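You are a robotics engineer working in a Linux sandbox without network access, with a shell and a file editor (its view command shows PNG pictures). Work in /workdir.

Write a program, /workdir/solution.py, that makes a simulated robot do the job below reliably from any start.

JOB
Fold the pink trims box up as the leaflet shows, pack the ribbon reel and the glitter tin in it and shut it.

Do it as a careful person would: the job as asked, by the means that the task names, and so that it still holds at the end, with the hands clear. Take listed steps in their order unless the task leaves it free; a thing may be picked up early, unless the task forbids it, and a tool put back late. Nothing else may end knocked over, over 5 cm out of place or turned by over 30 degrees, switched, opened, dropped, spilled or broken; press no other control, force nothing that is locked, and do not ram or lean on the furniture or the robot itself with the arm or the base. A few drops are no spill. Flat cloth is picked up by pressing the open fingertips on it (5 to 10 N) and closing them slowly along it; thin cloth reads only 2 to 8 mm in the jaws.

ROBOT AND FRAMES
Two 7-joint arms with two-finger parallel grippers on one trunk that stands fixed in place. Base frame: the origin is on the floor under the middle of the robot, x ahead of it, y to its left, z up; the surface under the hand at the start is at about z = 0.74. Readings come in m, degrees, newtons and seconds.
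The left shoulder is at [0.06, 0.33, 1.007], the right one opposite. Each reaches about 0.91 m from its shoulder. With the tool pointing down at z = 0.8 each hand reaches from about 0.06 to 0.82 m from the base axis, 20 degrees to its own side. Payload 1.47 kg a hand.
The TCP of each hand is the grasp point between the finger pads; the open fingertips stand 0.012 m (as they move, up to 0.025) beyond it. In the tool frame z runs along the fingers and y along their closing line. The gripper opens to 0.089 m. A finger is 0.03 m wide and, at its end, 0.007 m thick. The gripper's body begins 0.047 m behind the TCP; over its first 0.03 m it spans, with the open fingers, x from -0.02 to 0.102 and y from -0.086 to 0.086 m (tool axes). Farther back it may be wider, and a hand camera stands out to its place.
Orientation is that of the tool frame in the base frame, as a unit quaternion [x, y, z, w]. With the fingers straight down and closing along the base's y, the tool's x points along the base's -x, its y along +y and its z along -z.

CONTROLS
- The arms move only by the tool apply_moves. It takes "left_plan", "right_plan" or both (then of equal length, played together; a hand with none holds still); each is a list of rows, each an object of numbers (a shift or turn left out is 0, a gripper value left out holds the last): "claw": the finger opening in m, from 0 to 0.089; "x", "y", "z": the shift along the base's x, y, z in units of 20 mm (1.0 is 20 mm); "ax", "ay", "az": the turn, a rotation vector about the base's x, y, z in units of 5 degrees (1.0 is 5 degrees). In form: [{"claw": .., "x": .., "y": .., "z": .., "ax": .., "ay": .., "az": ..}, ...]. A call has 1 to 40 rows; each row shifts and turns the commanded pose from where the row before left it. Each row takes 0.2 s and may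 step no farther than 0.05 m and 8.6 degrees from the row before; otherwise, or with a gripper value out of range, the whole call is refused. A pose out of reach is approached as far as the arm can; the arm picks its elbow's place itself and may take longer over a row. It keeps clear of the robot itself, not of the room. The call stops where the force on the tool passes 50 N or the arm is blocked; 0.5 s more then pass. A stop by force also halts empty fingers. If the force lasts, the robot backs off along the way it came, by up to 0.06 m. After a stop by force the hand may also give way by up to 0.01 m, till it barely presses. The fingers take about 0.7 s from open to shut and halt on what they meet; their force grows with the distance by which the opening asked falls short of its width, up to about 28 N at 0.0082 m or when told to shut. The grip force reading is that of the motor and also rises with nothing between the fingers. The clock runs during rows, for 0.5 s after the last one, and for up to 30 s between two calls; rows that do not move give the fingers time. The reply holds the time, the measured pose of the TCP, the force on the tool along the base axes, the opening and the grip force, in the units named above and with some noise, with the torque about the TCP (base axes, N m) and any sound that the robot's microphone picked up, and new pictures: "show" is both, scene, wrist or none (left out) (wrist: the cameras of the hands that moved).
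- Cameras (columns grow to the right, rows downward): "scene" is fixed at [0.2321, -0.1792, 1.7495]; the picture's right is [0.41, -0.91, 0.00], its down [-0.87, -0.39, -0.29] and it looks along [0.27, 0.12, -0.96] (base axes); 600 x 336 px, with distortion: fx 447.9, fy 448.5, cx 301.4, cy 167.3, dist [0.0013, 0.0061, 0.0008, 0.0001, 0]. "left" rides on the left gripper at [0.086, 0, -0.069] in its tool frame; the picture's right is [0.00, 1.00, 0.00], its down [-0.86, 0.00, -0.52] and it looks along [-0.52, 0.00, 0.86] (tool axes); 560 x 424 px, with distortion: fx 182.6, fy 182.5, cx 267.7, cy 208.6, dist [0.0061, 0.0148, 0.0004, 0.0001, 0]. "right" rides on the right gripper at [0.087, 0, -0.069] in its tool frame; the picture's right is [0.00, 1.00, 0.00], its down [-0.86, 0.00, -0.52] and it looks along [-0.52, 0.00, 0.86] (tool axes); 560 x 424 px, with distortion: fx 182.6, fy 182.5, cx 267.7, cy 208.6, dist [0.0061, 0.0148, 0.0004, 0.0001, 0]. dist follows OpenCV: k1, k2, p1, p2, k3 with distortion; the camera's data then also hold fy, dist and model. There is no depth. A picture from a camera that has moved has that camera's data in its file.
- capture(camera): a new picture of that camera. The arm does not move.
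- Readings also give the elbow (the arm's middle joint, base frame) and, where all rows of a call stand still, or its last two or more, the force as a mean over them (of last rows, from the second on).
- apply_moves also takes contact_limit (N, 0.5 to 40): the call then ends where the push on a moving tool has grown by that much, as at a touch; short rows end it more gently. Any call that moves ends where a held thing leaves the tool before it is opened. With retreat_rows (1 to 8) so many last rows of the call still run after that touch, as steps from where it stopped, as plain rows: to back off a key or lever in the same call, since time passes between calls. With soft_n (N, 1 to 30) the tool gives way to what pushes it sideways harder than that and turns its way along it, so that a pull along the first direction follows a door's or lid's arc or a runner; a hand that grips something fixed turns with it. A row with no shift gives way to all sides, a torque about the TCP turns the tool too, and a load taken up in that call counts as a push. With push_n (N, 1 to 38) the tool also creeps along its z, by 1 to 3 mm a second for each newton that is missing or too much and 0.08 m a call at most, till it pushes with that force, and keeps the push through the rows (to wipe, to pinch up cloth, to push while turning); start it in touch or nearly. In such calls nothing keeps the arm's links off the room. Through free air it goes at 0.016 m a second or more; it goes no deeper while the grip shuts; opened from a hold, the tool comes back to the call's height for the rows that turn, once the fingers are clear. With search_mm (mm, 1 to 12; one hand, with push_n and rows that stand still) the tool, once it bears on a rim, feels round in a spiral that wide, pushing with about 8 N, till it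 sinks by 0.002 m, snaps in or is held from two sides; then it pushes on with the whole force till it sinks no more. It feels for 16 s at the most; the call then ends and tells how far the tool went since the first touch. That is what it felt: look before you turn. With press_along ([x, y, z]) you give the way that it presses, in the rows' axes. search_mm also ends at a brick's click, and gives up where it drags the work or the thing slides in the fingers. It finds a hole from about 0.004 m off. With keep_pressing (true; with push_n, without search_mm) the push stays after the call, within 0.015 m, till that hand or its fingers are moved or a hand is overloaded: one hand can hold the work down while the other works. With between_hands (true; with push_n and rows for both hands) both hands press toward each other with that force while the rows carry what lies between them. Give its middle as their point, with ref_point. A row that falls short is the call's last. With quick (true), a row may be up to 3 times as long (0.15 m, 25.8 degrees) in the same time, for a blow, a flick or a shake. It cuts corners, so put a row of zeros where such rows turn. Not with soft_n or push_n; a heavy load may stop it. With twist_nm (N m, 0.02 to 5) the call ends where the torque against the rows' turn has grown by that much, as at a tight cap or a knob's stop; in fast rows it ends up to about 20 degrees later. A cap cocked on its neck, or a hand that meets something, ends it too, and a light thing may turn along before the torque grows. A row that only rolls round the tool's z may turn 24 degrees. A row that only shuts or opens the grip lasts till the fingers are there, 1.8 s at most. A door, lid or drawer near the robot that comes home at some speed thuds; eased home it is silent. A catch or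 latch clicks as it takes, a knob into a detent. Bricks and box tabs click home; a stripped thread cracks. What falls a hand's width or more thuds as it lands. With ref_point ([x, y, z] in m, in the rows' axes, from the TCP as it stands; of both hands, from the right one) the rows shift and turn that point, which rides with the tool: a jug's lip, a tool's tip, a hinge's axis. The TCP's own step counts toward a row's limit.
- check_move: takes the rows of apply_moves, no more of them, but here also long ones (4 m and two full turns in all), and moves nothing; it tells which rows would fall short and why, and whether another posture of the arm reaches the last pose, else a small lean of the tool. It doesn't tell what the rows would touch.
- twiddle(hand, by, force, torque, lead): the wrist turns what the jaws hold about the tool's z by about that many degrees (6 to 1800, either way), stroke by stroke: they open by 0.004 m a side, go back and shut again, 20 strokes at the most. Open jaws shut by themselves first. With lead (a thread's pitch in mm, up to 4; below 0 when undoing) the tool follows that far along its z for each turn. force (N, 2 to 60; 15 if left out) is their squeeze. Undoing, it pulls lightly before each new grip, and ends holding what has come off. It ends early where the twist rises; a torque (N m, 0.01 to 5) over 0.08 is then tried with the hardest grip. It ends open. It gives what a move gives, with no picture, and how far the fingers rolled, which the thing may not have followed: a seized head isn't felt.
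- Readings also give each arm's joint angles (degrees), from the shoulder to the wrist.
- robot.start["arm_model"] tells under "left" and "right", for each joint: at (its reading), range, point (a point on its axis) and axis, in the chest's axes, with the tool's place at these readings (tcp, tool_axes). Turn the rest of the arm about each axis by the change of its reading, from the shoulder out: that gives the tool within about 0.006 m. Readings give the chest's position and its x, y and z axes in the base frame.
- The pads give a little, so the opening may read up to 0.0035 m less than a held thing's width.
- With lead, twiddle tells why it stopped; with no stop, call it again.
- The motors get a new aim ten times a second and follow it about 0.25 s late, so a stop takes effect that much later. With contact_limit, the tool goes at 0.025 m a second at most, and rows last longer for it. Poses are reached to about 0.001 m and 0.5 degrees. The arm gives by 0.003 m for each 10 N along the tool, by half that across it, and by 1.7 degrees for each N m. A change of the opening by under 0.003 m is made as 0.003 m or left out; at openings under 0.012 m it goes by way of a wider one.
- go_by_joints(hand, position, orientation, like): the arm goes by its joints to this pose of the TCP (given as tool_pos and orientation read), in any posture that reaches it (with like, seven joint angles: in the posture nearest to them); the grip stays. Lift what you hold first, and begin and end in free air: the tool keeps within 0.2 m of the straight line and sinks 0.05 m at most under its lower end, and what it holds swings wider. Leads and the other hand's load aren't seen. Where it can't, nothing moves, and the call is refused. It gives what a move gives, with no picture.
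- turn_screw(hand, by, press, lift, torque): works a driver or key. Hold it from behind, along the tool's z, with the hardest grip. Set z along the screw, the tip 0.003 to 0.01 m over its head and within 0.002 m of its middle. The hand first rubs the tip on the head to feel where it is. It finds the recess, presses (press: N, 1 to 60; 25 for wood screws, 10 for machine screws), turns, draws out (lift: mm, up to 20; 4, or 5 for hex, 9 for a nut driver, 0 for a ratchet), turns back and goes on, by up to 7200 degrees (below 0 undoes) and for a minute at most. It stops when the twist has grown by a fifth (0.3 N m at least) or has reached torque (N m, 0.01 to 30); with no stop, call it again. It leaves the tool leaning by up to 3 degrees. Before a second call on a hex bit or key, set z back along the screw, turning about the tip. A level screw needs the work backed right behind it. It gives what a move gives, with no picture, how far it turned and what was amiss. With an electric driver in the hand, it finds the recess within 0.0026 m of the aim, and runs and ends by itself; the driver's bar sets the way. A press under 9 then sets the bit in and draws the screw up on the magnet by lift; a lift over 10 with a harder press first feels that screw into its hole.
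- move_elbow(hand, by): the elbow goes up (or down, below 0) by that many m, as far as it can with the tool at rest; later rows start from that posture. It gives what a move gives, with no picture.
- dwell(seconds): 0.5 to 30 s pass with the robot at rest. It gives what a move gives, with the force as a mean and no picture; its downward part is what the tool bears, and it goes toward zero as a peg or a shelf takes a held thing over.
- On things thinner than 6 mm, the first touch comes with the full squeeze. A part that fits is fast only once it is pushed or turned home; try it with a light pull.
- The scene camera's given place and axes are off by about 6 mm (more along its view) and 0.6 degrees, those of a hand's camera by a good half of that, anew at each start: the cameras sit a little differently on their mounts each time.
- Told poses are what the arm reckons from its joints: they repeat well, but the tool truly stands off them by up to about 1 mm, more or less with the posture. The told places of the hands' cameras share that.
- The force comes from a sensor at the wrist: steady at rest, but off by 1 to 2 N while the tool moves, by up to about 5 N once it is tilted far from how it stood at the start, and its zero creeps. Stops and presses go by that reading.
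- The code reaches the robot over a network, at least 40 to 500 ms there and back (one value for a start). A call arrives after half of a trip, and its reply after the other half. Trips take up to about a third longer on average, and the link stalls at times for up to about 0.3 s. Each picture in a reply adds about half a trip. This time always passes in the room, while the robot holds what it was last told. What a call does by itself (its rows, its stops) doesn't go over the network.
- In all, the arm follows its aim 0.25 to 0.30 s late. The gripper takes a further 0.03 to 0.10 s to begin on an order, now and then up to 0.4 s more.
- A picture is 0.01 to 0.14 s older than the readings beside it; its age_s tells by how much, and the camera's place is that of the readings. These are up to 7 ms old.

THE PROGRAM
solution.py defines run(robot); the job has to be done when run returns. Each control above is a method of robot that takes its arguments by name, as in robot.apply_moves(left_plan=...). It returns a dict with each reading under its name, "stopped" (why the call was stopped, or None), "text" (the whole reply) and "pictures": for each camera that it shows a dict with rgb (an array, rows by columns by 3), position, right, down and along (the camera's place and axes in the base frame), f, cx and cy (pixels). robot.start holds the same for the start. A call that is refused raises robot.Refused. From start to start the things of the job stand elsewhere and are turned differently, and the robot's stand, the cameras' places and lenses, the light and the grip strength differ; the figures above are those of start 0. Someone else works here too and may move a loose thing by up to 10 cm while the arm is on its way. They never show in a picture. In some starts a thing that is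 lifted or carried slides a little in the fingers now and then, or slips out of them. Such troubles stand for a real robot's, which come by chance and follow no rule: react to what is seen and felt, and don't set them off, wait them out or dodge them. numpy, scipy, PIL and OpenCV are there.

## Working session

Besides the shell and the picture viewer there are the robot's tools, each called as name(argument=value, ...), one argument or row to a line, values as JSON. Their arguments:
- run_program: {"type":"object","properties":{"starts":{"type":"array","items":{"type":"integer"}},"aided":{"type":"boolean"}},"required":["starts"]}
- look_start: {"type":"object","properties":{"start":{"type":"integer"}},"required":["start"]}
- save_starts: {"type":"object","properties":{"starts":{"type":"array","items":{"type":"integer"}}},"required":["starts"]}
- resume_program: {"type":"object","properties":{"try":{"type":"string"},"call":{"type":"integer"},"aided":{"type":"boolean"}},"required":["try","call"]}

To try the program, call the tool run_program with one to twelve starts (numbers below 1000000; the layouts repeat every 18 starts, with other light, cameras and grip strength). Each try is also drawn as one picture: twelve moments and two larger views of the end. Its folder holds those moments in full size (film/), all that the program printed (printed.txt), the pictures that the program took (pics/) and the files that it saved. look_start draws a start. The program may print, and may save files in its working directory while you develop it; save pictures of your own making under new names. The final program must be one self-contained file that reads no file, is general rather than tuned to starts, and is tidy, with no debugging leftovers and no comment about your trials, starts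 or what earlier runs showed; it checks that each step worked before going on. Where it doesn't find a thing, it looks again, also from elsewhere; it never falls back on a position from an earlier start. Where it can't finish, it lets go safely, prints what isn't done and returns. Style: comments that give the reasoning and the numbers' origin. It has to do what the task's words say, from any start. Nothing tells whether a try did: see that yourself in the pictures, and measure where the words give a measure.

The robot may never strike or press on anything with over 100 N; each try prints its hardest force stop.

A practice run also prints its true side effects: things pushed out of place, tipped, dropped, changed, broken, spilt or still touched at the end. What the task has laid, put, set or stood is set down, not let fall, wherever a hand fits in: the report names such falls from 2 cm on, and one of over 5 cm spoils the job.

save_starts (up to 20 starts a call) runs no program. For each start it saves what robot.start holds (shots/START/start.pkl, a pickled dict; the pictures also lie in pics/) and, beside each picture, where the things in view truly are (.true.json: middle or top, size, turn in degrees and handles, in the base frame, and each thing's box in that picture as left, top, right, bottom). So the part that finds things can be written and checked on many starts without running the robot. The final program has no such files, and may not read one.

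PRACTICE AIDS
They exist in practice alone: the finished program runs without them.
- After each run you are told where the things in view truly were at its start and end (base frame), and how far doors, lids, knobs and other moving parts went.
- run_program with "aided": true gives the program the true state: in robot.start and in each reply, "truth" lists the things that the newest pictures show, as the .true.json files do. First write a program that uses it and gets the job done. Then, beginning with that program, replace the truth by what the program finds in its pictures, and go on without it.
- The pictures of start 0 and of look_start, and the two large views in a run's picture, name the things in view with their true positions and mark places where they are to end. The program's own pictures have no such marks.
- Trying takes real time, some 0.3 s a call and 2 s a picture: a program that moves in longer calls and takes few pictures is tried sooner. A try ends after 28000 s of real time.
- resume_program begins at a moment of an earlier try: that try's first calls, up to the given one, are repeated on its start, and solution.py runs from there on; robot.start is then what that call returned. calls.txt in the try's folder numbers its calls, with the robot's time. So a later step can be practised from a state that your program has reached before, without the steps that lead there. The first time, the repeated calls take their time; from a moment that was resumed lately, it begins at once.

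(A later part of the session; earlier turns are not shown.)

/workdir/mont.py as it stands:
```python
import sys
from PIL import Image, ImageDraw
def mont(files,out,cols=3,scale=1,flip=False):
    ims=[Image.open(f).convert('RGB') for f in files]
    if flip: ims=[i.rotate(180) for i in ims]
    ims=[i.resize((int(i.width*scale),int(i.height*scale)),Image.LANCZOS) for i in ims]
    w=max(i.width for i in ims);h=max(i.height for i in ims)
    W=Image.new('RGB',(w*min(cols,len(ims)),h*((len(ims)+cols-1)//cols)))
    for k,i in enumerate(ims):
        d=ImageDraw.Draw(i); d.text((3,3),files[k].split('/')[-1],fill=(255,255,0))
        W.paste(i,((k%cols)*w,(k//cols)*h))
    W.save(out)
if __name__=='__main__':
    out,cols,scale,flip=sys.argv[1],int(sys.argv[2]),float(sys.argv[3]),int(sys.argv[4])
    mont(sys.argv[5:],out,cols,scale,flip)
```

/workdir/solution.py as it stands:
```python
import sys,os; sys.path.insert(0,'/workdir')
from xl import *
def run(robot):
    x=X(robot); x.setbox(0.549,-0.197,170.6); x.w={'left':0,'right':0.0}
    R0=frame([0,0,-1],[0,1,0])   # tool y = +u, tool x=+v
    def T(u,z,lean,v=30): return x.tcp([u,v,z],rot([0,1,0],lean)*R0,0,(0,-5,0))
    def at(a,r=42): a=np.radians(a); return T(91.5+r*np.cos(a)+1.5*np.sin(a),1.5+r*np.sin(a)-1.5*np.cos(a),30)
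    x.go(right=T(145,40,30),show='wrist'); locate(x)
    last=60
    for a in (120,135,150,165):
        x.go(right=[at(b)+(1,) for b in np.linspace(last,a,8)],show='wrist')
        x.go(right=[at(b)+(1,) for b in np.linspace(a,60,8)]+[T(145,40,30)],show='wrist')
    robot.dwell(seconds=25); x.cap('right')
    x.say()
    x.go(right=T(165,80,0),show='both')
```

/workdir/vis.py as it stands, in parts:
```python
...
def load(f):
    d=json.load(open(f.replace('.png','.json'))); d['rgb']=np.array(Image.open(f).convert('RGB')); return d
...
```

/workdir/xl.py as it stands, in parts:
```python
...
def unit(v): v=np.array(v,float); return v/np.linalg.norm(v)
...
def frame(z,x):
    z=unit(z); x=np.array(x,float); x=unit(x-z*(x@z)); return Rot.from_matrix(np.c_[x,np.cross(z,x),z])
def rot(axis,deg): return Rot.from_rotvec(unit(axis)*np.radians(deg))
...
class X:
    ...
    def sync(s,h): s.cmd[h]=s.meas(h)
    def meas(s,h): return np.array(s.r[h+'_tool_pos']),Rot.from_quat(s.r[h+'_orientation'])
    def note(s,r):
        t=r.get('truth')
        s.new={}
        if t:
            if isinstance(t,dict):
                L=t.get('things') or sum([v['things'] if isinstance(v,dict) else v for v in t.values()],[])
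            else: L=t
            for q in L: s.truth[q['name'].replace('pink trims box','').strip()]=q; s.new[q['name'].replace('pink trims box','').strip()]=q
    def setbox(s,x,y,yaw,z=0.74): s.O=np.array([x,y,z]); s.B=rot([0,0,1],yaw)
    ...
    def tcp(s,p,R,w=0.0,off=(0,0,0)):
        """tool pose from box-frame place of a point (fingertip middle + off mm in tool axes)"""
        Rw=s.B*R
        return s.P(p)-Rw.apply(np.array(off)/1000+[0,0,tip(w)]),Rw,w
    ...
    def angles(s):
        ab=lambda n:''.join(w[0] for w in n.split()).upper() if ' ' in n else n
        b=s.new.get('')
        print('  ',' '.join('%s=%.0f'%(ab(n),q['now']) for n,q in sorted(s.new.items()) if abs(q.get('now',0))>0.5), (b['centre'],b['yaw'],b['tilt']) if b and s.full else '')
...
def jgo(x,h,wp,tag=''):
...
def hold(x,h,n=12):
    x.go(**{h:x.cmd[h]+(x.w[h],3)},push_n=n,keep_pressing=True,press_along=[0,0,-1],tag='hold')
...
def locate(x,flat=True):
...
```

View /workdir/start0/pics/000_right.png

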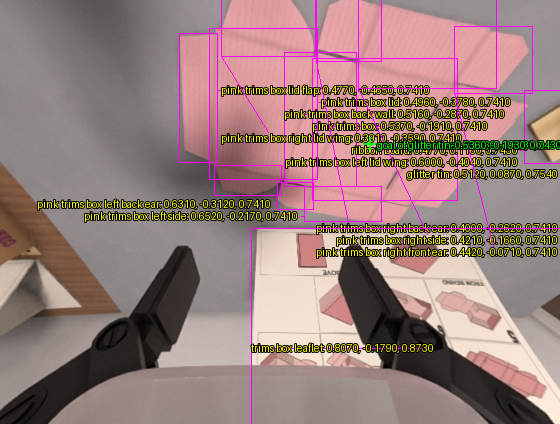

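View /workdir/start0/pics/000_scene.png

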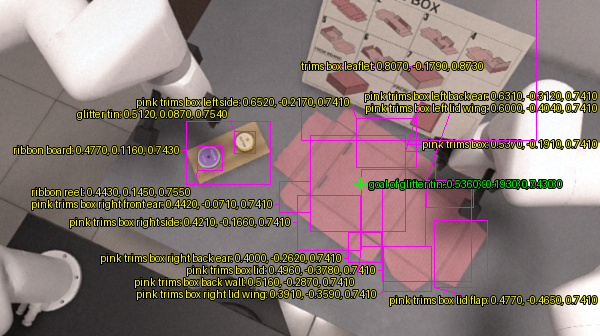

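```bash
cd /workdir && cat runs/017_start0/solution.py; ls -t tmp | head -50; ls runs/007_start0/pics runs/002_start0/pics
```

```text
import sys,os; sys.path.insert(0,'/workdir')
from xl import *
def run(robot):
    x=X(robot); x.setbox(0.537,-0.191,167.6); x.w={'left':0,'right':0.04}
    R0=frame([0,0,-1],[0,1,0])   # tool y = +u, tool x=+v
    w=0.089
    # reference: inner tip corner of the outer finger at tool x=+15 (v larger)
    def T(u,z,lean,roll,yaw,cx=15): return x.tcp([u,55 if cx>0 else 25,z],rot([0,0,1],yaw)*rot([0,1,0],lean)*rot([1,0,0],roll)*R0,w,(cx,44.45,0))
    x.go(right=T(155,10,6,0,4),show='wrist'); locate(x)
    x.go(right=T(150,1.0,6,0,4))
    x.go(right=T(139,1.0,6,0,4)+(3,))
    x.go(right=T(139,7.5,6,10,4)+(3,),show='wrist')
    x.go(right=T(139,1.5,6,10,-5,-15)+(3,),show='wrist')
    x.go(right=T(139,3,25,10,-5,-15)+(3,),show='wrist')
    x.go(right=T(137,5,40,5,0,-15)+(3,),show='wrist')
    for u,z in ((132,10),(125,18),(115,24)):
        x.go(right=T(u,z,40,0,0,-15)+(3,),show='wrist')
    x.go(right=T(160,10,40,0,0,-15)+(8,),show='wrist')
m.png
m2.png
right1.png
left1.png
right0.png
left0.png
scenes1.png
scenes0.png
runs/002_start0/pics:
000_left.json
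000_left.png
000_right.json
000_right.png
000_scene.json
000_scene.png
001_right.json
001_right.png
002_right.json
002_right.png
003_right.json
003_right.png
005_right.json
005_right.png
006_right.json
006_right.png
007_right.json
007_right.png
009_right.json
009_right.png
010_right.json
010_right.png
011_right.json
011_right.png
013_right.json
013_right.png
014_right.json
014_right.png
014_scene.json
014_scene.png

runs/007_start0/pics:
000_left.json
000_left.png
000_right.json
000_right.png
000_scene.json
000_scene.png
005_left.json
005_left.png
007_left.json
007_left.png
009_left.json
009_left.png
```

```bash
cd /workdir && python3 mont.py tmp/m.png 3 1 1 runs/002_start0/pics/00{1,2,3,5,6,7}_right.png
```

```text
(no output)
```

View /workdir/tmp/m.png

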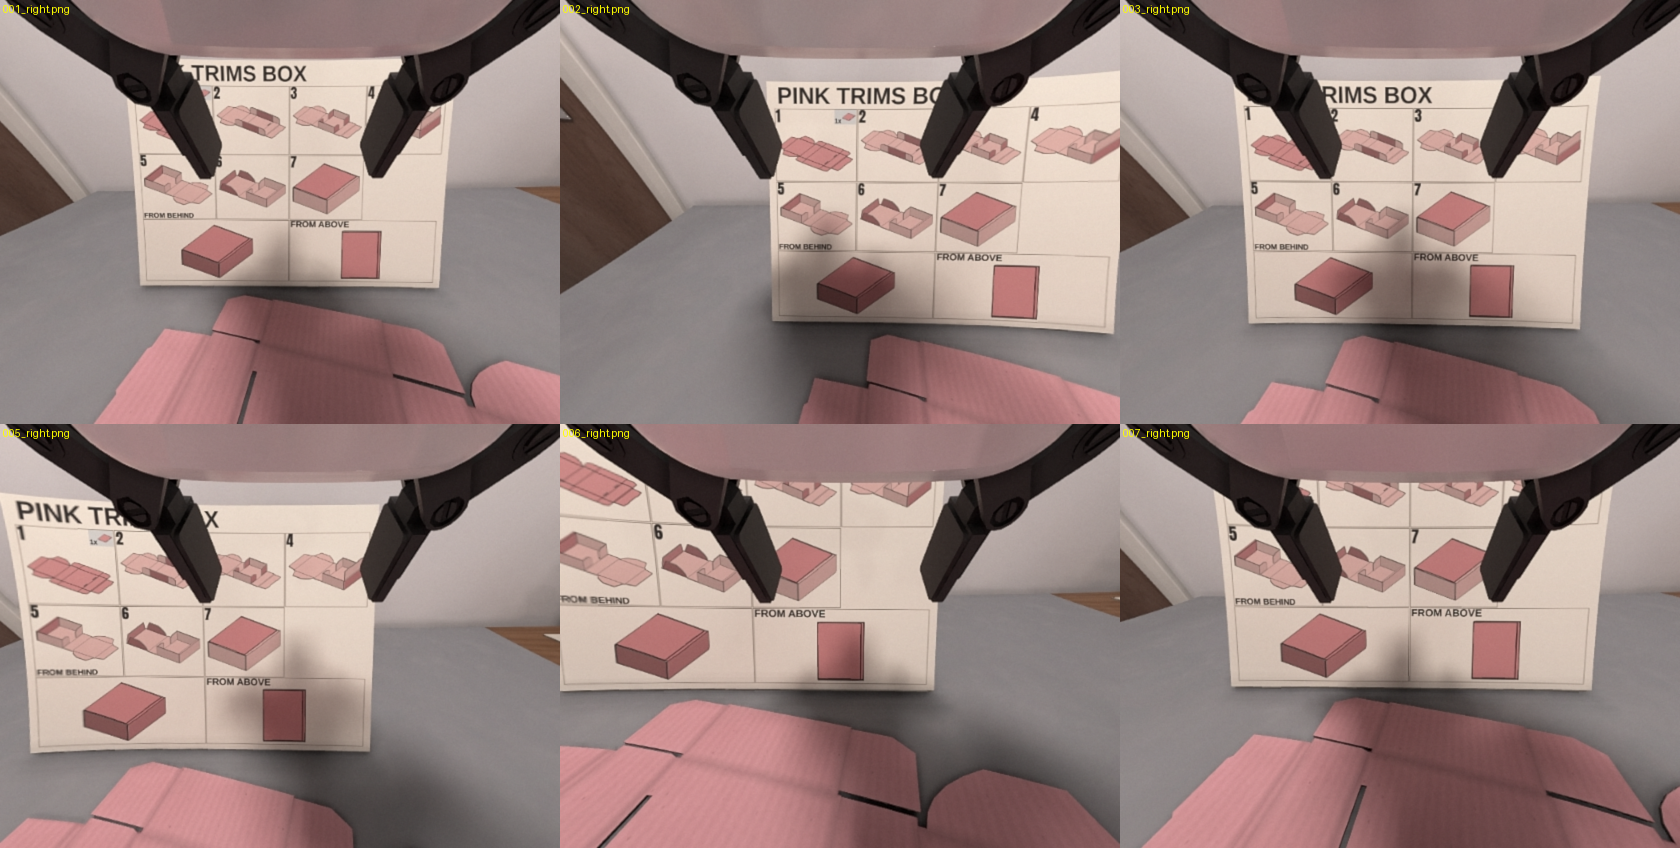

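```bash
cd /workdir && cat > ops.py <<'EOF'
from xl import *
Z=np.array([0,0,1.]); U=np.array([1.,0,0]); V=np.array([0,1.,0])
def lean(d,a): return rot(np.cross(Z,d),a)
def up(cam): return frame(-Z,cam)
def pad(x,p,R,w,d,t=None,k=0):
    """pose whose finger on side d has its pad's tip edge at p; k mm along t picks a corner"""
    sg=np.sign(R.apply([0,1,0])@d); sx=np.sign(R.apply([1,0,0])@t) if k else 0
    return x.tcp(p,R,w,(sx*k,sg*w*500,0))
def loc(x,c='scene',flat=True):
    x.last=x.robot.capture(camera=c); x.n+=1; x.note(x.last); O,B=x.O.copy(),x.B; locate(x,flat)
    print('#%d loc'%x.n,(x.O*1000)[:2],'%.1f'%x.B.as_euler('xyz',degrees=True)[2],'d',B.inv().apply(x.O-O)[:2]*1000,'%.1f'%(x.B*B.inv()).as_euler('xyz',degrees=True)[2],end=''); x.angles()
def holder(x,h,p,R,n=18,j=True,w=0.0):
    p=np.array(p,float); R1=R.as_matrix()
    low=15*abs(R1[2,0])+(w*500+5)*abs(R1[2,1])
    if j: jgo(x,h,x.tcp(p+[0,0,90],R,w))
    else: x.go(**{h:x.tcp(p+[0,0,90],R,w)},quiet=True)
    x.go(**{h:[x.tcp(p+[0,0,10+low],R,w),x.tcp(p+[0,0,2+low],R,w)+(2,)]},quiet=True)
    hold(x,h,n)
def rise(x,h,dz=90,w=None):
    x.sync(h); p,R=x.cmd[h]; x.go(**{h:(p+[0,0,dz/1000],R,x.w[h] if w is None else w)},quiet=True)
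def scoop(e,n,t,cam,x,over=6):
    """e: point on the edge (z=0), n outward, t roll direction"""
    w=0.089; e=np.array(e,float); sg=np.cross(n,t)@Z
    def T(d,z,a,roll,yaw,k): return pad(x,e+n*d+t*k+Z*z,rot(Z,yaw*sg)*lean(n,a)*lean(t,roll)*up(cam),w,n,t,k)
    pre=[T(8,70,6,0,-4,-15),T(8,10,6,0,-4,-15),T(5,1.0,6,0,-4,-15)+(3,)]
    go=[T(-over,1,6,0,-4,-15)+(3,),T(-over,7.5,6,10,-4,-15)+(3,),T(-over,1.5,6,10,5,15)+(3,),T(-over,3,25,10,5,15)+(3,),T(-over-2,5,40,5,0,15)+(3,)]
    return pre,go
def arc(x,hinge,n,cam,L,angs,a=40,give=3,s1=9):
    out=[]
    for th in angs:
        c,s=np.cos(np.radians(th)),np.sin(np.radians(th)); b=np.radians(max(th,90-a)); sl=min(s1,3+th/5)
        p=np.array(hinge,float)+n*(L*c+1.5*s-sl*np.cos(b)-give)+Z*(1.5+L*s-1.5*c-sl*np.sin(b))
        out.append(pad(x,p,lean(n,a)*up(cam),0.089,n))
    return out
def side(x,h,sg,peak=130,v=35):
    n=U*sg
    pre,go=scoop([145*sg,v,0],n,V,V,x)
    x.go(**{h:pre},quiet=True)
    x.go(**{h:go+arc(x,[91.5*sg,v,0],n,V,53.5,[15,25,35,50])},tag='scoop',show='wrist')
    x.go(**{h:arc(x,[91.5*sg,v,0],n,V,53.5,np.linspace(60,peak,7))},tag='fold',show='wrist')
    x.go(**{h:arc(x,[91.5*sg,v,0],n,V,53.5,[110,90,70,50])+[pad(x,[135*sg,v,80],lean(n,10)*up(V),0.089,n)]},quiet=True)
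EOF
cat > solution.py <<'EOF'
import sys,os; sys.path.insert(0,'/workdir')
from ops import *
def run(robot):
    x=X(robot); locate(x)
    jgo(x,'right',pad(x,[160,45,120],up(V),0.089,U))
    holder(x,'left',[0,-40,0],lean(unit([.3,-1,0]),15)*up(-V))
    loc(x)
    side(x,'right',1)
    loc(x)
    rise(x,'left',100)
    # drag by the side
    R=lean(U,10)*up(V)
    x.go(right=[x.tcp([104,35,80],R,0.05),x.tcp([97,35,25],R,0.05)],quiet=True)
    x.go(right=x.tcp([96,35,20],R,0.0)+(4,),tag='pinch',show='wrist')
    x.setbox(0.41,-0.2,180)
    x.go(right=x.tcp([96,35,21],R,0.0),step=0.015,ang=2,tag='drag')
    x.go(right=x.tcp([97,35,25],R,0.05)+(3,),quiet=True)
    x.go(right=[x.tcp([104,35,80],R,0.05),pad(x,[-153,35,100],up(V),0.089,-U)],quiet=True)
    holder(x,'left',[0,-40,0],lean(unit([.3,-1,0]),15)*up(-V),j=False)
    loc(x)
    side(x,'right',-1)
    loc(x)
EOF
python3 -c "
import pickle;s=pickle.load(open('shots/0/start.pkl','rb'));print(s['arm_model']['left']['range'],s['arm_model']['right']['range'])"
```

```text
[[-175.0, 175.0], [-116.0, 118.0], [-175.0, 175.0], [-3.0, 181.0], [-175.0, 175.0], [-95.0, 178.0], [-175.0, 175.0]] [[-175.0, 175.0], [-116.0, 118.0], [-175.0, 175.0], [-3.0, 181.0], [-175.0, 175.0], [-95.0, 178.0], [-175.0, 175.0]]
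```

run_program(
  starts=[0],
  aided=true,
)

```text
start 0: the program ran to its end; ended at 59 s after 26 calls; force stops 0; side effects: trims box right side is still touched; picture: runs/020_start0/film.png
truly, at the start (base frame, m): pink trims box middle [0.537, -0.191, 0.741], turned 168.0 degrees; ribbon reel middle [0.443, 0.145, 0.755], turned -130.0 degrees; pink trims box inside top [0.536, -0.193, 0.743], turned 168.0 degrees; glitter tin middle [0.512, 0.087, 0.754], turned -130.0 degrees; pink trims box left lid wing middle [0.6, -0.404, 0.741], turned to 0.0 degrees (shut 90.0, open 0.0); pink trims box lid middle [0.496, -0.378, 0.741], turned to 0.0 degrees (shut 90.0, open 0.0); pink trims box back wall middle [0.516, -0.287, 0.741], turned to -0.0 degrees (shut 90.0, open 0.0); pink trims box left back ear middle [0.631, -0.312, 0.741], turned to 0.0 degrees (shut 90.0, open 0.0); pink trims box lid flap middle [0.477, -0.465, 0.741], turned to 0.0 degrees (shut 90.0, open 0.0); pink trims box right lid wing middle [0.391, -0.359, 0.741], turned to 0.0 degrees (shut 90.0, open 0.0); pink trims box left side middle [0.652, -0.217, 0.741], turned to -0.0 degrees (shut 90.0, open 0.0); ribbon board middle [0.477, 0.116, 0.743], turned -130.0 degrees; pink trims box right back ear middle [0.4, -0.262, 0.741], turned to 0.0 degrees (shut 90.0, open 0.0); pink trims box right side middle [0.421, -0.166, 0.741], turned to -0.0 degrees (shut 90.0, open 0.0); trims box leaflet middle [0.807, -0.179, 0.873], turned -92.0 degrees; pink trims box right front ear middle [0.442, -0.071, 0.741], turned to -0.0 degrees (shut 90.0, open 0.0)
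truly, at the end (base frame, m): pink trims box middle [0.543, -0.197, 0.742], turned 169.0 degrees; ribbon reel middle [0.443, 0.145, 0.755], turned -130.0 degrees; pink trims box inside top [0.543, -0.199, 0.743], turned 169.0 degrees; glitter tin middle [0.512, 0.087, 0.754], turned -130.0 degrees; pink trims box right side middle [0.427, -0.174, 0.741], turned to -0.2 degrees (shut 90.0, open 0.0); pink trims box right front ear middle [0.447, -0.078, 0.742], turned to 1.3 degrees (shut 90.0, open 0.0); pink trims box right back ear middle [0.409, -0.27, 0.742], turned to 0.2 degrees (shut 90.0, open 0.0); pink trims box left side middle [0.659, -0.22, 0.742], turned to 0.0 degrees (shut 90.0, open 0.0); pink trims box left back ear middle [0.64, -0.316, 0.742], turned to 0.0 degrees (shut 90.0, open 0.0); pink trims box back wall middle [0.524, -0.293, 0.742], turned to -0.1 degrees (shut 90.0, open 0.0); pink trims box front wall middle [0.563, -0.101, 0.742], turned to 0.0 degrees (shut 90.0, open 0.0); pink trims box wall top middle [0.568, -0.071, 0.742], turned to -0.0 degrees (shut 90.0, open 0.0); pink trims box left front ear middle [0.678, -0.125, 0.742], turned to 0.1 degrees (shut 90.0, open 0.0); pink trims box inner wall middle [0.574, -0.043, 0.742], turned to -0.0 degrees (shut 90.0, open 0.0); pink trims box left lid wing middle [0.61, -0.409, 0.742], turned to 0.0 degrees (shut 90.0, open 0.0); pink trims box lid middle [0.506, -0.385, 0.742], turned to 0.0 degrees (shut 90.0, open 0.0)
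truly, parts that move: pink trims box left lid wing turns from 90 (shut) to 0 (open) degrees: 0 at the start, 0 to 0 on the way, 0 at the end; pink trims box lid turns from 90 (shut) to 0 (open) degrees: 0 at the start, 0 to 0 on the way, 0 at the end; pink trims box back wall turns from 90 (shut) to 0 (open) degrees: -0 at the start, -0.1 to -0 on the way, -0.1 at the end; pink trims box left back ear turns from 90 (shut) to 0 (open) degrees: 0 at the start, 0 to 0 on the way, 0 at the end; pink trims box lid flap turns from 90 (shut) to 0 (open) degrees: 0 at the start, 0 to 0 on the way, 0 at the end; pink trims box right lid wing turns from 90 (shut) to 0 (open) degrees: 0 at the start, 0 to 0 on the way, 0 at the end; pink trims box left side turns from 90 (shut) to 0 (open) degrees: -0 at the start, -0 to -0 on the way, 0 at the end; pink trims box right back ear turns from 90 (shut) to 0 (open) degrees: 0 at the start, 0 to 0.2 on the way, 0.2 at the end
#1  jgo [ 19. -10.  -0. 145.  -0.  45. 121.] e0.0 got [ 19. -10.  -1. 145.  -0.  45. 121.] | r tip[115.9  44.5 119.4] e[ 0.3 -0.5 -0.5] 0.1 F[-0.  -0.4  0.1] w88.9
#2  jgo [ 42.  40.   0.  83.  14.  47. 111.] e0.0 got [ 42.  40.  -1.  83.  15.  48. 111.] | l tip[  0.8 -43.5 101.8] e[-0.  -0.4 -0. ] 0.2 F[-0.1  0.2 -0.1] w88.9
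#5 hold | l tip[ -2.3 -38.7   6.1] e[-2.1  1.3 -0. ] 0.7 F[ 4.7 -3.  16.2] w0.0
#6 loc [ 538.2 -193. ] 167.5 d [-2.   1.4] -0.2    
#8 scoop | r tip[84.  34.3 63.3] e[-0.1 -0.7  0.1] 0.1 F[0.2 0.  0.1] w88.9   RS=1 
#9 fold | r tip[27.1 34.5 65.3] e[ 0.2 -0.5  0.2] 0.1 F[-0.1  0.1  0.5] w88.9   RS=1 
#11 loc [ 541.8 -194.9] 168.6 d [-3.9  1.1] 1.1   RS=1 
#14 pinch | r tip[95.4 34.6 20.1] e[-0.6 -0.3  0.1] 0.2 F[ 0.1 -0.1  0.2] w0.0   RS=1 
#15 drag | r tip[95.9 34.6 21.1] e[ 0.1 -0.4  0.1] 0.3 F[-0.1 -0.1  0. ] w0.0
#20 hold | l tip[  2.7 -41.8   5.4] e[ 2.4 -1.7 -0.6] 0.8 F[ 3.2 -3.8 17.6] w0.0
#21 loc [ 543.2 -196.8] 168.7 d [-133.2   -3.2] -11.3   RFE=1 
#23 scoop | r tip[-61.3  31.9  90. ] e[28.7 -0.8 29.3] 32.2 F[ 0.1 -0.2  0. ] w88.9 :: right hand out of reach, approached as far as the arm can: row 11 (row 11: the arm is stretched; short by 0.006 m and 6.0 degrees)   RFE=1 
#24 fold | r tip[-4.3 32.3 92.9] e[28.5 -0.4 30.3] 32.3 F[-0.4 -0.2 -0.2] w88.9   RFE=1 
#26 loc [ 543.3 -196.9] 168.7 d [-0.1  0.1] -0.0   RFE=1
```

```bash
cd /workdir && cat > solution.py <<'EOF'
import sys,os; sys.path.insert(0,'/workdir')
from ops import *
def run(robot):
    x=X(robot); x.w={'left':0,'right':0.089}; x.full=False
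    loc(x)
    pre,go=scoop([145,35,0],U,V,V,x)
    x.go(right=pre,tag='pre')
    for g in go+arc(x,[91.5,35,0],U,V,53.5,[15,25,35,50]):
        x.go(right=g,show='wrist')
    loc(x)
EOF
```

```text
(no output)
```

resume_program(
  try="020_start0",
  call=5,
  aided=true,
)

```text
start 0: the program ran to its end; ended at 33 s after 12 calls; force stops 0; side effects: trims box is still touched; picture: runs/021_start0/film.png
truly, at the start (base frame, m): pink trims box middle [0.537, -0.191, 0.741], turned 168.0 degrees; ribbon reel middle [0.443, 0.145, 0.755], turned -130.0 degrees; pink trims box inside top [0.536, -0.193, 0.743], turned 168.0 degrees; glitter tin middle [0.512, 0.087, 0.754], turned -130.0 degrees; pink trims box left lid wing middle [0.6, -0.404, 0.741], turned to 0.0 degrees (shut 90.0, open 0.0); pink trims box lid middle [0.496, -0.378, 0.741], turned to 0.0 degrees (shut 90.0, open 0.0); pink trims box back wall middle [0.516, -0.287, 0.741], turned to -0.0 degrees (shut 90.0, open 0.0); pink trims box left back ear middle [0.631, -0.312, 0.741], turned to 0.0 degrees (shut 90.0, open 0.0); pink trims box lid flap middle [0.477, -0.465, 0.741], turned to 0.0 degrees (shut 90.0, open 0.0); pink trims box right lid wing middle [0.391, -0.359, 0.741], turned to 0.0 degrees (shut 90.0, open 0.0); pink trims box left side middle [0.652, -0.217, 0.741], turned to -0.0 degrees (shut 90.0, open 0.0); ribbon board middle [0.477, 0.116, 0.743], turned -130.0 degrees; pink trims box right back ear middle [0.4, -0.262, 0.741], turned to 0.0 degrees (shut 90.0, open 0.0); pink trims box right side middle [0.421, -0.166, 0.741], turned to -0.0 degrees (shut 90.0, open 0.0); trims box leaflet middle [0.807, -0.179, 0.873], turned -92.0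 degrees; pink trims box right front ear middle [0.442, -0.071, 0.741], turned to -0.0 degrees (shut 90.0, open 0.0)
truly, at the end (base frame, m): pink trims box middle [0.542, -0.195, 0.741], turned 169.0 degrees; ribbon reel middle [0.443, 0.145, 0.755], turned -130.0 degrees; pink trims box inside top [0.542, -0.197, 0.743], turned 169.0 degrees; glitter tin middle [0.512, 0.087, 0.754], turned -130.0 degrees; pink trims box front wall middle [0.561, -0.099, 0.741], turned to 0.0 degrees (shut 90.0, open 0.0); pink trims box right side middle [0.426, -0.173, 0.742], turned to 0.7 degrees (shut 90.0, open 0.0); pink trims box wall top middle [0.567, -0.07, 0.742], turned to -0.0 degrees (shut 90.0, open 0.0); pink trims box right back ear middle [0.408, -0.268, 0.742], turned to 0.0 degrees (shut 90.0, open 0.0); pink trims box inner wall middle [0.573, -0.041, 0.742], turned to -0.0 degrees (shut 90.0, open 0.0); pink trims box right front ear middle [0.445, -0.077, 0.742], turned to 0.0 degrees (shut 90.0, open 0.0); pink trims box left side middle [0.658, -0.218, 0.742], turned to 0.0 degrees (shut 90.0, open 0.0); pink trims box left front ear middle [0.677, -0.122, 0.742], turned to 0.0 degrees (shut 90.0, open 0.0); pink trims box back wall middle [0.524, -0.292, 0.741], turned to 0.0 degrees (shut 90.0, open 0.0); pink trims box right lid wing middle [0.4, -0.366, 0.742], turned to 0.0 degrees (shut 90.0, open 0.0); pink trims box left back ear middle [0.639, -0.314, 0.742], turned to 0.0 degrees (shut 90.0, open 0.0); pink trims box lid middle [0.506, -0.383, 0.741], turned to -0.0 degrees (shut 90.0, open 0.0)
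truly, parts that move: pink trims box left lid wing turns from 90 (shut) to 0 (open) degrees: 0 at the start, 0 to 0 on the way, 0 at the end; pink trims box lid turns from 90 (shut) to 0 (open) degrees: 0 at the start, 0 to 0 on the way, -0 at the end; pink trims box back wall turns from 90 (shut) to 0 (open) degrees: -0 at the start, -0 to -0 on the way, 0 at the end; pink trims box left back ear turns from 90 (shut) to 0 (open) degrees: 0 at the start, 0 to 0 on the way, 0 at the end; pink trims box lid flap turns from 90 (shut) to 0 (open) degrees: 0 at the start, 0 to 0 on the way, 0 at the end; pink trims box right lid wing turns from 90 (shut) to 0 (open) degrees: 0 at the start, 0 to 0 on the way, 0 at the end; pink trims box left side turns from 90 (shut) to 0 (open) degrees: -0 at the start, -0 to -0 on the way, 0 at the end; pink trims box right back ear turns from 90 (shut) to 0 (open) degrees: 0 at the start, 0 to 0 on the way, 0 at the end
#1 loc [ 538.2 -193. ] 167.5 d [ 538.2 -193. ] 167.5    
#2 pre | r tip[106.6  38.7   5.7] e[-0.3  0.6  0.1] 0.2 F[ 0.  -0.1  0.2] w88.9
#3  | r tip[98.  38.8  5.1] e[ 2.   0.7 -0.5] 0.5 F[3.9 0.9 1.8] w88.9    
#4  | r tip[96.4 37.5  9. ] e[ 0.7 -0.4 -0.5] 0.4 F[ 2.4  0.4 -0.8] w88.9   RS=3 
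#5  | r tip[97.4 31.5  8.3] e[ 1.   0.1 -0.4] 0.1 F[ 3.6 -0.7  1.3] w88.9   RS=2 
#6  | r tip[100.9  31.5  24.3] e[-0.2 -0.4  0.1] 0.2 F[ 2.   0.4 -0.1] w88.9   RS=2 
#7  | r tip[104.1  35.3  35. ] e[0.3 0.3 0.5] 0.1 F[1.7 0.5 0.3] w88.9   RS=3 
#8  | r tip[101.9  35.   37.3] e[-0.6 -0.  -0.6] 0.2 F[0.1 0.4 0.5] w88.9   RS=1 
#9  | r tip[98.4 35.  44.9] e[ 0.   0.  -0.3] 0.2 F[0.  0.4 0.4] w88.9   RS=1 
#10  | r tip[93.3 35.3 51.8] e[ 0.   0.3 -0.8] 0.2 F[-0.   0.2  0.1] w88.9   RS=1 
#11  | r tip[83.7 35.4 63.3] e[-0.4  0.4  0.1] 0.2 F[-0.   0.1  0.5] w88.9   RS=1 
#12 loc [ 542.4 -195.3] 168.9 d [-4.5  1.4] 1.4   RS=1
```

```bash
cd /workdir && cat > solution.py <<'EOF'
import sys,os; sys.path.insert(0,'/workdir')
from ops import *
def run(robot):
    x=X(robot); x.w={'left':0,'right':0.089}; x.full=False
    loc(x)
    x.go(left=x.cmd['left']+(0,5),push_n=25,keep_pressing=True,press_along=[0,0,-1],soft_n=1,tag='hold soft')
    loc(x)
    def dw(t):
        x.r=robot.dwell(seconds=t); x.new={}; x.say('dwell')
    dw(2)
    pre,go=scoop([145,35,0],U,V,V,x)
    x.go(right=pre,tag='pre')
    x.go(right=go[0]); dw(0.5); dw(3); dw(3); loc(x)
    x.go(right=pre[-1]); dw(0.5); loc(x)
    pre,go=scoop([145,35,0],U,V,V,x,9)
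    x.go(right=go[0]); dw(0.5); dw(3); dw(3); loc(x)
    x.go(right=pre[-1]); dw(0.5); loc(x)
EOF
```

```text
(no output)
```

resume_program(
  try="020_start0",
  call=4,
  aided=true,
)

```text
start 0: the program ran to its end; ended at 52 s after 21 calls; force stops 0; side effects: trims box is still touched; picture: runs/022_start0/film.png
truly, at the start (base frame, m): pink trims box middle [0.537, -0.191, 0.741], turned 168.0 degrees; ribbon reel middle [0.443, 0.145, 0.755], turned -130.0 degrees; pink trims box inside top [0.536, -0.193, 0.743], turned 168.0 degrees; glitter tin middle [0.512, 0.087, 0.754], turned -130.0 degrees; pink trims box left lid wing middle [0.6, -0.404, 0.741], turned to 0.0 degrees (shut 90.0, open 0.0); pink trims box lid middle [0.496, -0.378, 0.741], turned to 0.0 degrees (shut 90.0, open 0.0); pink trims box back wall middle [0.516, -0.287, 0.741], turned to -0.0 degrees (shut 90.0, open 0.0); pink trims box left back ear middle [0.631, -0.312, 0.741], turned to 0.0 degrees (shut 90.0, open 0.0); pink trims box lid flap middle [0.477, -0.465, 0.741], turned to 0.0 degrees (shut 90.0, open 0.0); pink trims box right lid wing middle [0.391, -0.359, 0.741], turned to 0.0 degrees (shut 90.0, open 0.0); pink trims box left side middle [0.652, -0.217, 0.741], turned to -0.0 degrees (shut 90.0, open 0.0); ribbon board middle [0.477, 0.116, 0.743], turned -130.0 degrees; pink trims box right back ear middle [0.4, -0.262, 0.741], turned to 0.0 degrees (shut 90.0, open 0.0); pink trims box right side middle [0.421, -0.166, 0.741], turned to -0.0 degrees (shut 90.0, open 0.0); trims box leaflet middle [0.807, -0.179, 0.873], turned -92.0 degrees; pink trims box right front ear middle [0.442, -0.071, 0.741], turned to -0.0 degrees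 (shut 90.0, open 0.0)
truly, at the end (base frame, m): pink trims box middle [0.541, -0.194, 0.741], turned 168.0 degrees; ribbon reel middle [0.443, 0.145, 0.755], turned -130.0 degrees; pink trims box inside top [0.54, -0.196, 0.743], turned 168.0 degrees; glitter tin middle [0.512, 0.087, 0.754], turned -130.0 degrees; pink trims box right side middle [0.425, -0.169, 0.742], turned to 0.1 degrees (shut 90.0, open 0.0); pink trims box front wall middle [0.561, -0.098, 0.741], turned to 0.0 degrees (shut 90.0, open 0.0); pink trims box right back ear middle [0.405, -0.264, 0.742], turned to 0.0 degrees (shut 90.0, open 0.0); pink trims box wall top middle [0.568, -0.069, 0.742], turned to -0.0 degrees (shut 90.0, open 0.0); pink trims box inner wall middle [0.574, -0.04, 0.742], turned to -0.0 degrees (shut 90.0, open 0.0); pink trims box back wall middle [0.52, -0.29, 0.741], turned to 0.0 degrees (shut 90.0, open 0.0); pink trims box right front ear middle [0.446, -0.074, 0.742], turned to 0.0 degrees (shut 90.0, open 0.0); pink trims box left side middle [0.656, -0.219, 0.742], turned to 0.0 degrees (shut 90.0, open 0.0); pink trims box left front ear middle [0.677, -0.124, 0.742], turned to 0.0 degrees (shut 90.0, open 0.0); pink trims box right lid wing middle [0.395, -0.362, 0.742], turned to 0.0 degrees (shut 90.0, open 0.0); pink trims box left back ear middle [0.636, -0.314, 0.742], turned to 0.0 degrees (shut 90.0, open 0.0); pink trims box lid middle [0.5, -0.381, 0.741], turned to -0.0 degrees (shut 90.0, open 0.0)
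truly, parts that move: pink trims box left lid wing turns from 90 (shut) to 0 (open) degrees: 0 at the start, 0 to 0 on the way, 0 at the end; pink trims box lid turns from 90 (shut) to 0 (open) degrees: 0 at the start, 0 to 0 on the way, -0 at the end; pink trims box back wall turns from 90 (shut) to 0 (open) degrees: -0 at the start, -0 to -0 on the way, 0 at the end; pink trims box left back ear turns from 90 (shut) to 0 (open) degrees: 0 at the start, 0 to 0 on the way, 0 at the end; pink trims box lid flap turns from 90 (shut) to 0 (open) degrees: 0 at the start, 0 to 0 on the way, 0 at the end; pink trims box right lid wing turns from 90 (shut) to 0 (open) degrees: 0 at the start, 0 to 0 on the way, 0 at the end; pink trims box left side turns from 90 (shut) to 0 (open) degrees: -0 at the start, -0 to -0 on the way, 0 at the end; pink trims box right back ear turns from 90 (shut) to 0 (open) degrees: 0 at the start, 0 to 0 on the way, 0 at the end
#1 loc [ 536.6 -191.3] 167.6 d [ 536.6 -191.3] 167.6    
#2 hold soft | l tip[ -2.3 -38.7   5.6] e[-2.6  1.9 -1. ] 0.7 F[ 4.2 -1.7 23.1] w0.0
#3 loc [ 538.6 -193.3] 167.6 d [-2.4  1.5] 0.0    
#3 dwell | l tip[ -0.1 -40.2   5.6] e[-0.1 -0.   0. ] 0.0 F[ 4.8 -2.  24.4] w0.0 | r tip[118.3  43.4 119.9] e[ 0.4 -0.   0.2] 0.2 F[ 0.1 -0.2 -0.3] w88.9
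#4 pre | r tip[107.3  38.4   6.3] e[0.4 0.4 0.7] 0.1 F[0.3 0.3 0.3] w88.9
#5  | r tip[99.7 38.   5.6] e[ 3.8 -0.1  0. ] 0.6 F[5.1 0.8 2.9] w88.9
#5 dwell | l tip[ -0.2 -40.1   5.6] e[-0.2  0.1  0. ] 0.1 F[ 4.1 -1.9 24. ] w0.0 | r tip[99.7 37.9  5.5] e[ 3.7 -0.1 -0.1] 0.6 F[5.1 0.8 2.8] w88.9
#5 dwell | l tip[ -0.4 -40.1   5.6] e[-0.4  0.1  0. ] 0.1 F[ 3.9 -1.8 23.8] w0.0 | r tip[99.4 38.   5.5] e[ 3.4 -0.  -0.1] 0.6 F[4.6 0.9 2.7] w88.9
#5 dwell | l tip[ -0.6 -40.1   5.6] e[-0.5  0.1  0. ] 0.2 F[ 3.3 -1.4 23.9] w0.0 | r tip[99.3 38.1  5.5] e[ 3.3  0.  -0.1] 0.6 F[4.5 0.9 2.6] w88.9
#6 loc [ 539.  -193.6] 167.6 d [-0.5  0.1] 0.0    
#7  | r tip[107.4  38.5   6.3] e[0.1 0.6 0.7] 0.2 F[ 0.2 -0.2 -0.1] w88.9
#7 dwell | l tip[ -0.2 -40.    5.5] e[-0.7  0.3 -0.1] 0.1 F[ 3.5 -1.4 23.9] w0.0 | r tip[107.5  38.5   6.2] e[0.1 0.6 0.6] 0.2 F[ 0.  -0.1  0. ] w88.9
#8 loc [ 539.1 -193.6] 167.6 d [-0.1 -0. ] -0.0    
#9  | r tip[98.8 38.1  5. ] e[ 5.7  0.1 -0.7] 1.0 F[8.2 0.8 2.1] w89.1
#9 dwell | l tip[ -0.9 -40.1   5.7] e[-1.4  0.2  0.1] 0.4 F[ 2.  -1.3 24.1] w0.0 | r tip[98.7 38.3  5. ] e[ 5.6  0.2 -0.7] 1.0 F[8.  0.6 2.4] w89.1
#9 dwell | l tip[ -1.1 -40.1   5.7] e[-1.6  0.2  0.1] 0.5 F[ 1.8 -0.8 24. ] w0.0 | r tip[98.3 38.4  5.1] e[ 5.3  0.4 -0.6] 0.9 F[7.6 1.  2.5] w89.1
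#9 dwell | l tip[ -1.3 -40.1   5.7] e[-1.8  0.1  0.1] 0.5 F[ 1.2 -0.9 23.7] w0.0 | r tip[98.2 38.5  5. ] e[ 5.1  0.4 -0.7] 0.9 F[7.3 1.  2.3] w89.1
#10 loc [ 540.7 -194. ] 167.9 d [-1.6  0.1] 0.3    
#11  | r tip[109.1  37.4   6.2] e[0.5 0.  0.6] 0.2 F[0.1 0.  0.1] w88.9
#11 dwell | l tip[ -0.  -40.2   5.7] e[-1.9  0.2  0.1] 0.5 F[ 1.6 -1.  23.8] w0.0 | r tip[109.2  37.4   6. ] e[0.6 0.  0.4] 0.1 F[ 0.  -0.2  0.2] w88.9
#12 loc [ 540.7 -194. ] 167.9 d [0. 0.] 0.0
```

```bash
cd /workdir && python3 - <<'EOF'
import re
s=open('ops.py').read()
a=s.index('def holder'); b=s.index('def rise')
s=s[:a]+'''def force(x,h): return x.B.inv().apply(x.r[h+'_wrist_force'])
def holder(x,h,p,R,n=24,j=True,w=0.0,bias=(0,0,0),zs=3):
    p=np.array(p,float); R1=R.as_matrix()
    low=15*abs(R1[2,0])+(w*500+5)*abs(R1[2,1])
    if j: jgo(x,h,x.tcp(p+[0,0,90],R,w))
    else: x.go(**{h:x.tcp(p+[0,0,90],R,w)},quiet=True)
    x.go(**{h:[x.tcp(p+[0,0,zs+10+low],R,w),x.tcp(p+[0,0,zs+2+low],R,w)+(2,)]},quiet=True)
    f0=force(x,h)
    k=dict(push_n=n,keep_pressing=True,press_along=[0,0,-1])
    c=x.cmd[h]
    x.go(**{h:c+(w,4)},**k,quiet=True)
    d=(force(x,h)-f0+bias)*[1,1,0]/2
    x.go(**{h:(x.cmd[h][0]+x.B.apply(d/1000),x.cmd[h][1],w,3)},**k,tag='hold')
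'''+s[b:]
a=s.index('def scoop'); b=s.index('def arc')
s=s[:a]+'''def scoop(x,h,e,n,t,cam,F=7,after=[],step=False,lift=9,roll=15):
    """e: point on the edge (z=0), n outward, t roll direction"""
    w=0.089; e=np.array(e,float); sg=np.cross(n,t)@Z
    def T(d,z,a,roll,yaw,k): return pad(x,e+n*d+t*k+Z*z,rot(Z,yaw*sg)*lean(n,a)*lean(t,roll)*up(cam),w,n,t,k)
    x.go(**{h:[T(8,70,4,0,-4,-15),T(8,10,4,0,-4,-15),T(6,1.2,4,0,-4,-15)+(3,)]},quiet=True)
    f0=force(x,h); o=F*0.6
    for i in range(3):
        x.go(**{h:T(-o,1.2,4,0,-4,-15)+(2,)},tag='load')
        f=(force(x,h)-f0)@n
        if f>F-1: break
        o+=(F-f)/1.3
    go=[T(-o-0.5,lift,4,roll,-4,-15)+(3,),T(-o-1,1.3,4,roll,4,15)+(2,),T(-o-2,4,35,roll,4,15)+(4,),T(-o-3,5,40,0,0,15)+(2,)]
    if step:
        for g in go+after: x.go(**{h:g},show='wrist')
    else: x.go(**{h:go+after},tag='scoop',show='wrist')
'''+s[b:]
a=s.index('def side')
s=s[:a]+'''def side(x,h,sg,peak=130,v=35,step=False):
    n=U*sg
    scoop(x,h,[145*sg,v,0],n,V,V,after=arc(x,[91.5*sg,v,0],n,V,53.5,[20,30,40,50]),step=step)
    x.go(**{h:arc(x,[91.5*sg,v,0],n,V,53.5,np.linspace(60,peak,7))},tag='fold',show='wrist')
    x.go(**{h:arc(x,[91.5*sg,v,0],n,V,53.5,[110,90,70,50])+[pad(x,[135*sg,v,80],lean(n,10)*up(V),0.089,n)]},quiet=True)
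'''
open('ops.py','w').write(s)
EOF
cat > solution.py <<'EOF'
import sys,os; sys.path.insert(0,'/workdir')
from ops import *
def run(robot):
    x=X(robot); locate(x)
    jgo(x,'right',pad(x,[160,45,120],up(V),0.089,U))
    holder(x,'left',[0,-40,0],lean(unit([.3,-1,0]),15)*up(-V),bias=2*U)
    loc(x)
    side(x,'right',1,step=True)
    loc(x)
    if x.truth['right side']['now']<30: return
    rise(x,'left',100)
    # drag by the side
    R=lean(U,10)*up(V)
    x.go(right=[x.tcp([104,35,80],R,0.05),x.tcp([97,35,25],R,0.05)],quiet=True)
    x.go(right=x.tcp([96,35,20],R,0.0)+(4,),tag='pinch',show='wrist')
    x.setbox(0.41,-0.2,180)
    x.go(right=x.tcp([96,35,21],R,0.0),step=0.015,ang=2,tag='drag')
    x.go(right=x.tcp([97,35,25],R,0.05)+(3,),quiet=True)
    x.go(right=[x.tcp([104,35,80],R,0.05),pad(x,[-153,35,100],up(V),0.089,-U)],quiet=True)
    holder(x,'left',[0,-40,0],lean(unit([.3,-1,0]),15)*up(-V),j=False,bias=-2*U)
    loc(x)
    side(x,'right',-1)
    loc(x)
EOF
```

```text
(no output)
```

run_program(
  starts=[0],
  aided=true,
)

```text
start 0: the program ran to its end; ended at 41 s after 21 calls; force stops 0; side effects: trims box is still touched; picture: runs/023_start0/film.png
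truly, at the start (base frame, m): pink trims box middle [0.537, -0.191, 0.741], turned 168.0 degrees; ribbon reel middle [0.443, 0.145, 0.755], turned -130.0 degrees; pink trims box inside top [0.536, -0.193, 0.743], turned 168.0 degrees; glitter tin middle [0.512, 0.087, 0.754], turned -130.0 degrees; pink trims box left lid wing middle [0.6, -0.404, 0.741], turned to 0.0 degrees (shut 90.0, open 0.0); pink trims box lid middle [0.496, -0.378, 0.741], turned to 0.0 degrees (shut 90.0, open 0.0); pink trims box back wall middle [0.516, -0.287, 0.741], turned to -0.0 degrees (shut 90.0, open 0.0); pink trims box left back ear middle [0.631, -0.312, 0.741], turned to 0.0 degrees (shut 90.0, open 0.0); pink trims box lid flap middle [0.477, -0.465, 0.741], turned to 0.0 degrees (shut 90.0, open 0.0); pink trims box right lid wing middle [0.391, -0.359, 0.741], turned to 0.0 degrees (shut 90.0, open 0.0); pink trims box left side middle [0.652, -0.217, 0.741], turned to -0.0 degrees (shut 90.0, open 0.0); ribbon board middle [0.477, 0.116, 0.743], turned -130.0 degrees; pink trims box right back ear middle [0.4, -0.262, 0.741], turned to 0.0 degrees (shut 90.0, open 0.0); pink trims box right side middle [0.421, -0.166, 0.741], turned to -0.0 degrees (shut 90.0, open 0.0); trims box leaflet middle [0.807, -0.179, 0.873], turned -92.0 degrees; pink trims box right front ear middle [0.442, -0.071, 0.741], turned to -0.0 degrees (shut 90.0, open 0.0)
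truly, at the end (base frame, m): pink trims box middle [0.539, -0.194, 0.741], turned 168.0 degrees; ribbon reel middle [0.443, 0.145, 0.755], turned -130.0 degrees; pink trims box inside top [0.539, -0.195, 0.743], turned 168.0 degrees; glitter tin middle [0.512, 0.087, 0.754], turned -130.0 degrees; pink trims box front wall middle [0.56, -0.098, 0.741], turned to 0.0 degrees (shut 90.0, open 0.0); pink trims box wall top middle [0.567, -0.069, 0.742], turned to -0.0 degrees (shut 90.0, open 0.0); pink trims box right side middle [0.424, -0.168, 0.741], turned to 0.0 degrees (shut 90.0, open 0.0); pink trims box inner wall middle [0.573, -0.04, 0.742], turned to -0.0 degrees (shut 90.0, open 0.0); pink trims box right back ear middle [0.403, -0.264, 0.742], turned to 0.1 degrees (shut 90.0, open 0.0); pink trims box right front ear middle [0.445, -0.073, 0.742], turned to 0.1 degrees (shut 90.0, open 0.0); pink trims box left side middle [0.655, -0.219, 0.742], turned to 0.1 degrees (shut 90.0, open 0.0); pink trims box left front ear middle [0.675, -0.124, 0.742], turned to 0.0 degrees (shut 90.0, open 0.0); pink trims box back wall middle [0.518, -0.29, 0.741], turned to 0.0 degrees (shut 90.0, open 0.0); pink trims box right lid wing middle [0.393, -0.361, 0.742], turned to 0.0 degrees (shut 90.0, open 0.0); pink trims box left back ear middle [0.633, -0.314, 0.742], turned to 0.0 degrees (shut 90.0, open 0.0); pink trims box lid middle [0.498, -0.381, 0.741], turned to -0.0 degrees (shut 90.0, open 0.0)
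truly, parts that move: pink trims box left lid wing turns from 90 (shut) to 0 (open) degrees: 0 at the start, 0 to 0 on the way, 0 at the end; pink trims box lid turns from 90 (shut) to 0 (open) degrees: 0 at the start, 0 to 0 on the way, -0 at the end; pink trims box back wall turns from 90 (shut) to 0 (open) degrees: -0 at the start, -0 to -0 on the way, 0 at the end; pink trims box left back ear turns from 90 (shut) to 0 (open) degrees: 0 at the start, 0 to 0 on the way, 0 at the end; pink trims box lid flap turns from 90 (shut) to 0 (open) degrees: 0 at the start, 0 to 0 on the way, 0 at the end; pink trims box right lid wing turns from 90 (shut) to 0 (open) degrees: 0 at the start, 0 to 0 on the way, 0 at the end; pink trims box left side turns from 90 (shut) to 0 (open) degrees: -0 at the start, -0 to 0.1 on the way, 0.1 at the end; pink trims box right back ear turns from 90 (shut) to 0 (open) degrees: 0 at the start, 0 to 0.1 on the way, 0.1 at the end
#1  jgo [ 19. -10.  -0. 145.  -0.  45. 121.] e0.0 got [ 19. -10.  -1. 145.  -0.  45. 121.] | r tip[115.9  44.5 119.4] e[ 0.3 -0.5 -0.5] 0.1 F[-0.  -0.4  0.1] w88.9
#2  jgo [ 42.  40.   0.  83.  14.  47. 111.] e0.0 got [ 42.  40.  -1.  83.  15.  48. 111.] | l tip[  0.8 -43.5 101.8] e[-0.  -0.4 -0. ] 0.2 F[-0.1  0.2 -0.1] w88.9
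#6 hold | l tip[ -3.7 -38.2   6.1] e[-4.3  2.   0. ] 1.0 F[-1.   0.9 20.1] w0.0
#7 loc [ 538.9 -193.6] 167.6 d [-2.8  1.8] -0.2    
#9 load | r tip[99.8 38.   4. ] e[ 2.2 -0.1 -0.3] 0.3 F[ 4.1 -1.1  0.2] w88.9
#10 load | r tip[99.6 37.9  3.9] e[ 3.8 -0.2 -0.4] 0.5 F[6.1 0.  1.9] w88.9
#11  | r tip[94.4 37.4 10.1] e[-0.5 -0.2  1.9] 0.4 F[ 1.4 -0.9  3.9] w88.9    
#12  | r tip[96.  31.6  9.9] e[ 1.1 -0.8  1.7] 0.3 F[ 2.7 -1.8  3.5] w88.9    
#13  | r tip[103.9  33.8  33.2] e[0.1 0.6 0.6] 0.4 F[-0.7  1.   2.3] w88.9    
#14  | r tip[102.9  35.4  34. ] e[1.1 0.4 0.4] 0.2 F[0.7 1.1 2.2] w89.1    
#15  | r tip[101.1  35.3  41.5] e[ 0.5  0.3 -0.1] 0.2 F[-0.1  0.3  0.4] w88.9    
#16  | r tip[96.8 34.8 48.6] e[ 1.1 -0.2 -0. ] 0.2 F[ 0.  -0.2 -0.1] w88.9    
#17  | r tip[91.3 35.  56.8] e[0.7 0.  0.4] 0.1 F[0.1 0.5 0.5] w88.9    
#18  | r tip[84.6 35.1 63.4] e[0.5 0.2 0.2] 0.2 F[ 0.2  0.2 -0.2] w88.9    
#19 fold | r tip[27.1 35.2 65.4] e[0.2 0.2 0.3] 0.1 F[ 0.  -0.2  0.1] w88.9    
#21 loc [ 539.  -193.6] 167.6 d [-0.1 -0. ] 0.1
```

```bash
cd /workdir && cat >> ops.py <<'EOF'
def ang(x,name,c):
    r=x.robot.capture(camera=c); x.n+=1; x.note(r); return x.new.get(name,{}).get('now',np.nan)
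def corner(x,h,n,t,k):
    p,R=x.meas(h); Rb=x.B.inv()*R; w=x.r[h+'_width']
    sg=np.sign(Rb.apply([0,1,0])@n); sx=np.sign(Rb.apply([1,0,0])@t)
    return x.p(p+R.apply([sx*k/1000,sg*w/2,tip(w)]))
EOF
cat > solution.py <<'EOF'
import sys,os; sys.path.insert(0,'/workdir')
from ops import *
def run(robot):
    x=X(robot); x.w={'left':0,'right':0.089}; x.full=False
    loc(x); n,t,h=U,V,'right'; e=np.array([145,35,0.])
    def T(d,z,a,roll,yaw,k): return pad(x,e+n*d+t*k+Z*z,rot(Z,yaw)*lean(n,a)*lean(t,roll)*up(V),0.089,n,t,k)
    x.go(right=T(8,20,4,0,-4,-15),quiet=True)
    for z0,a,yaw,roll in [(0.3,4,-4,0),(1.2,4,-4,0),(0.3,0,-4,0),(0.3,-6,-4,0),(1.1,10,-4,0),(0.3,4,-4,-8),(0.3,4,0,0),(0.3,0,-15,-8),(0.3,0,-30,0)]:
        x.go(right=[T(6,8,a,roll,yaw,-15),T(5,z0,a,roll,yaw,-15)+(3,)],quiet=True)
        print((z0,a,yaw,roll),end=' ')
        for z in (z0,3,6,9):
            x.go(right=T(-5,z,a,roll,yaw,-15)+(3,),quiet=True)
            c=corner(x,h,n,t,-15); f=force(x,h)
            print('| %.1f %.1f F %.1f %.1f a %.1f'%(c[0]-145,c[2],f[0],f[2],ang(x,'right side','right') if z>z0 else 0),end=' ')
        print()
        x.go(right=T(6,9,a,roll,yaw,-15)+(2,),quiet=True)
    loc(x)
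EOF
```

```text
(no output)
```

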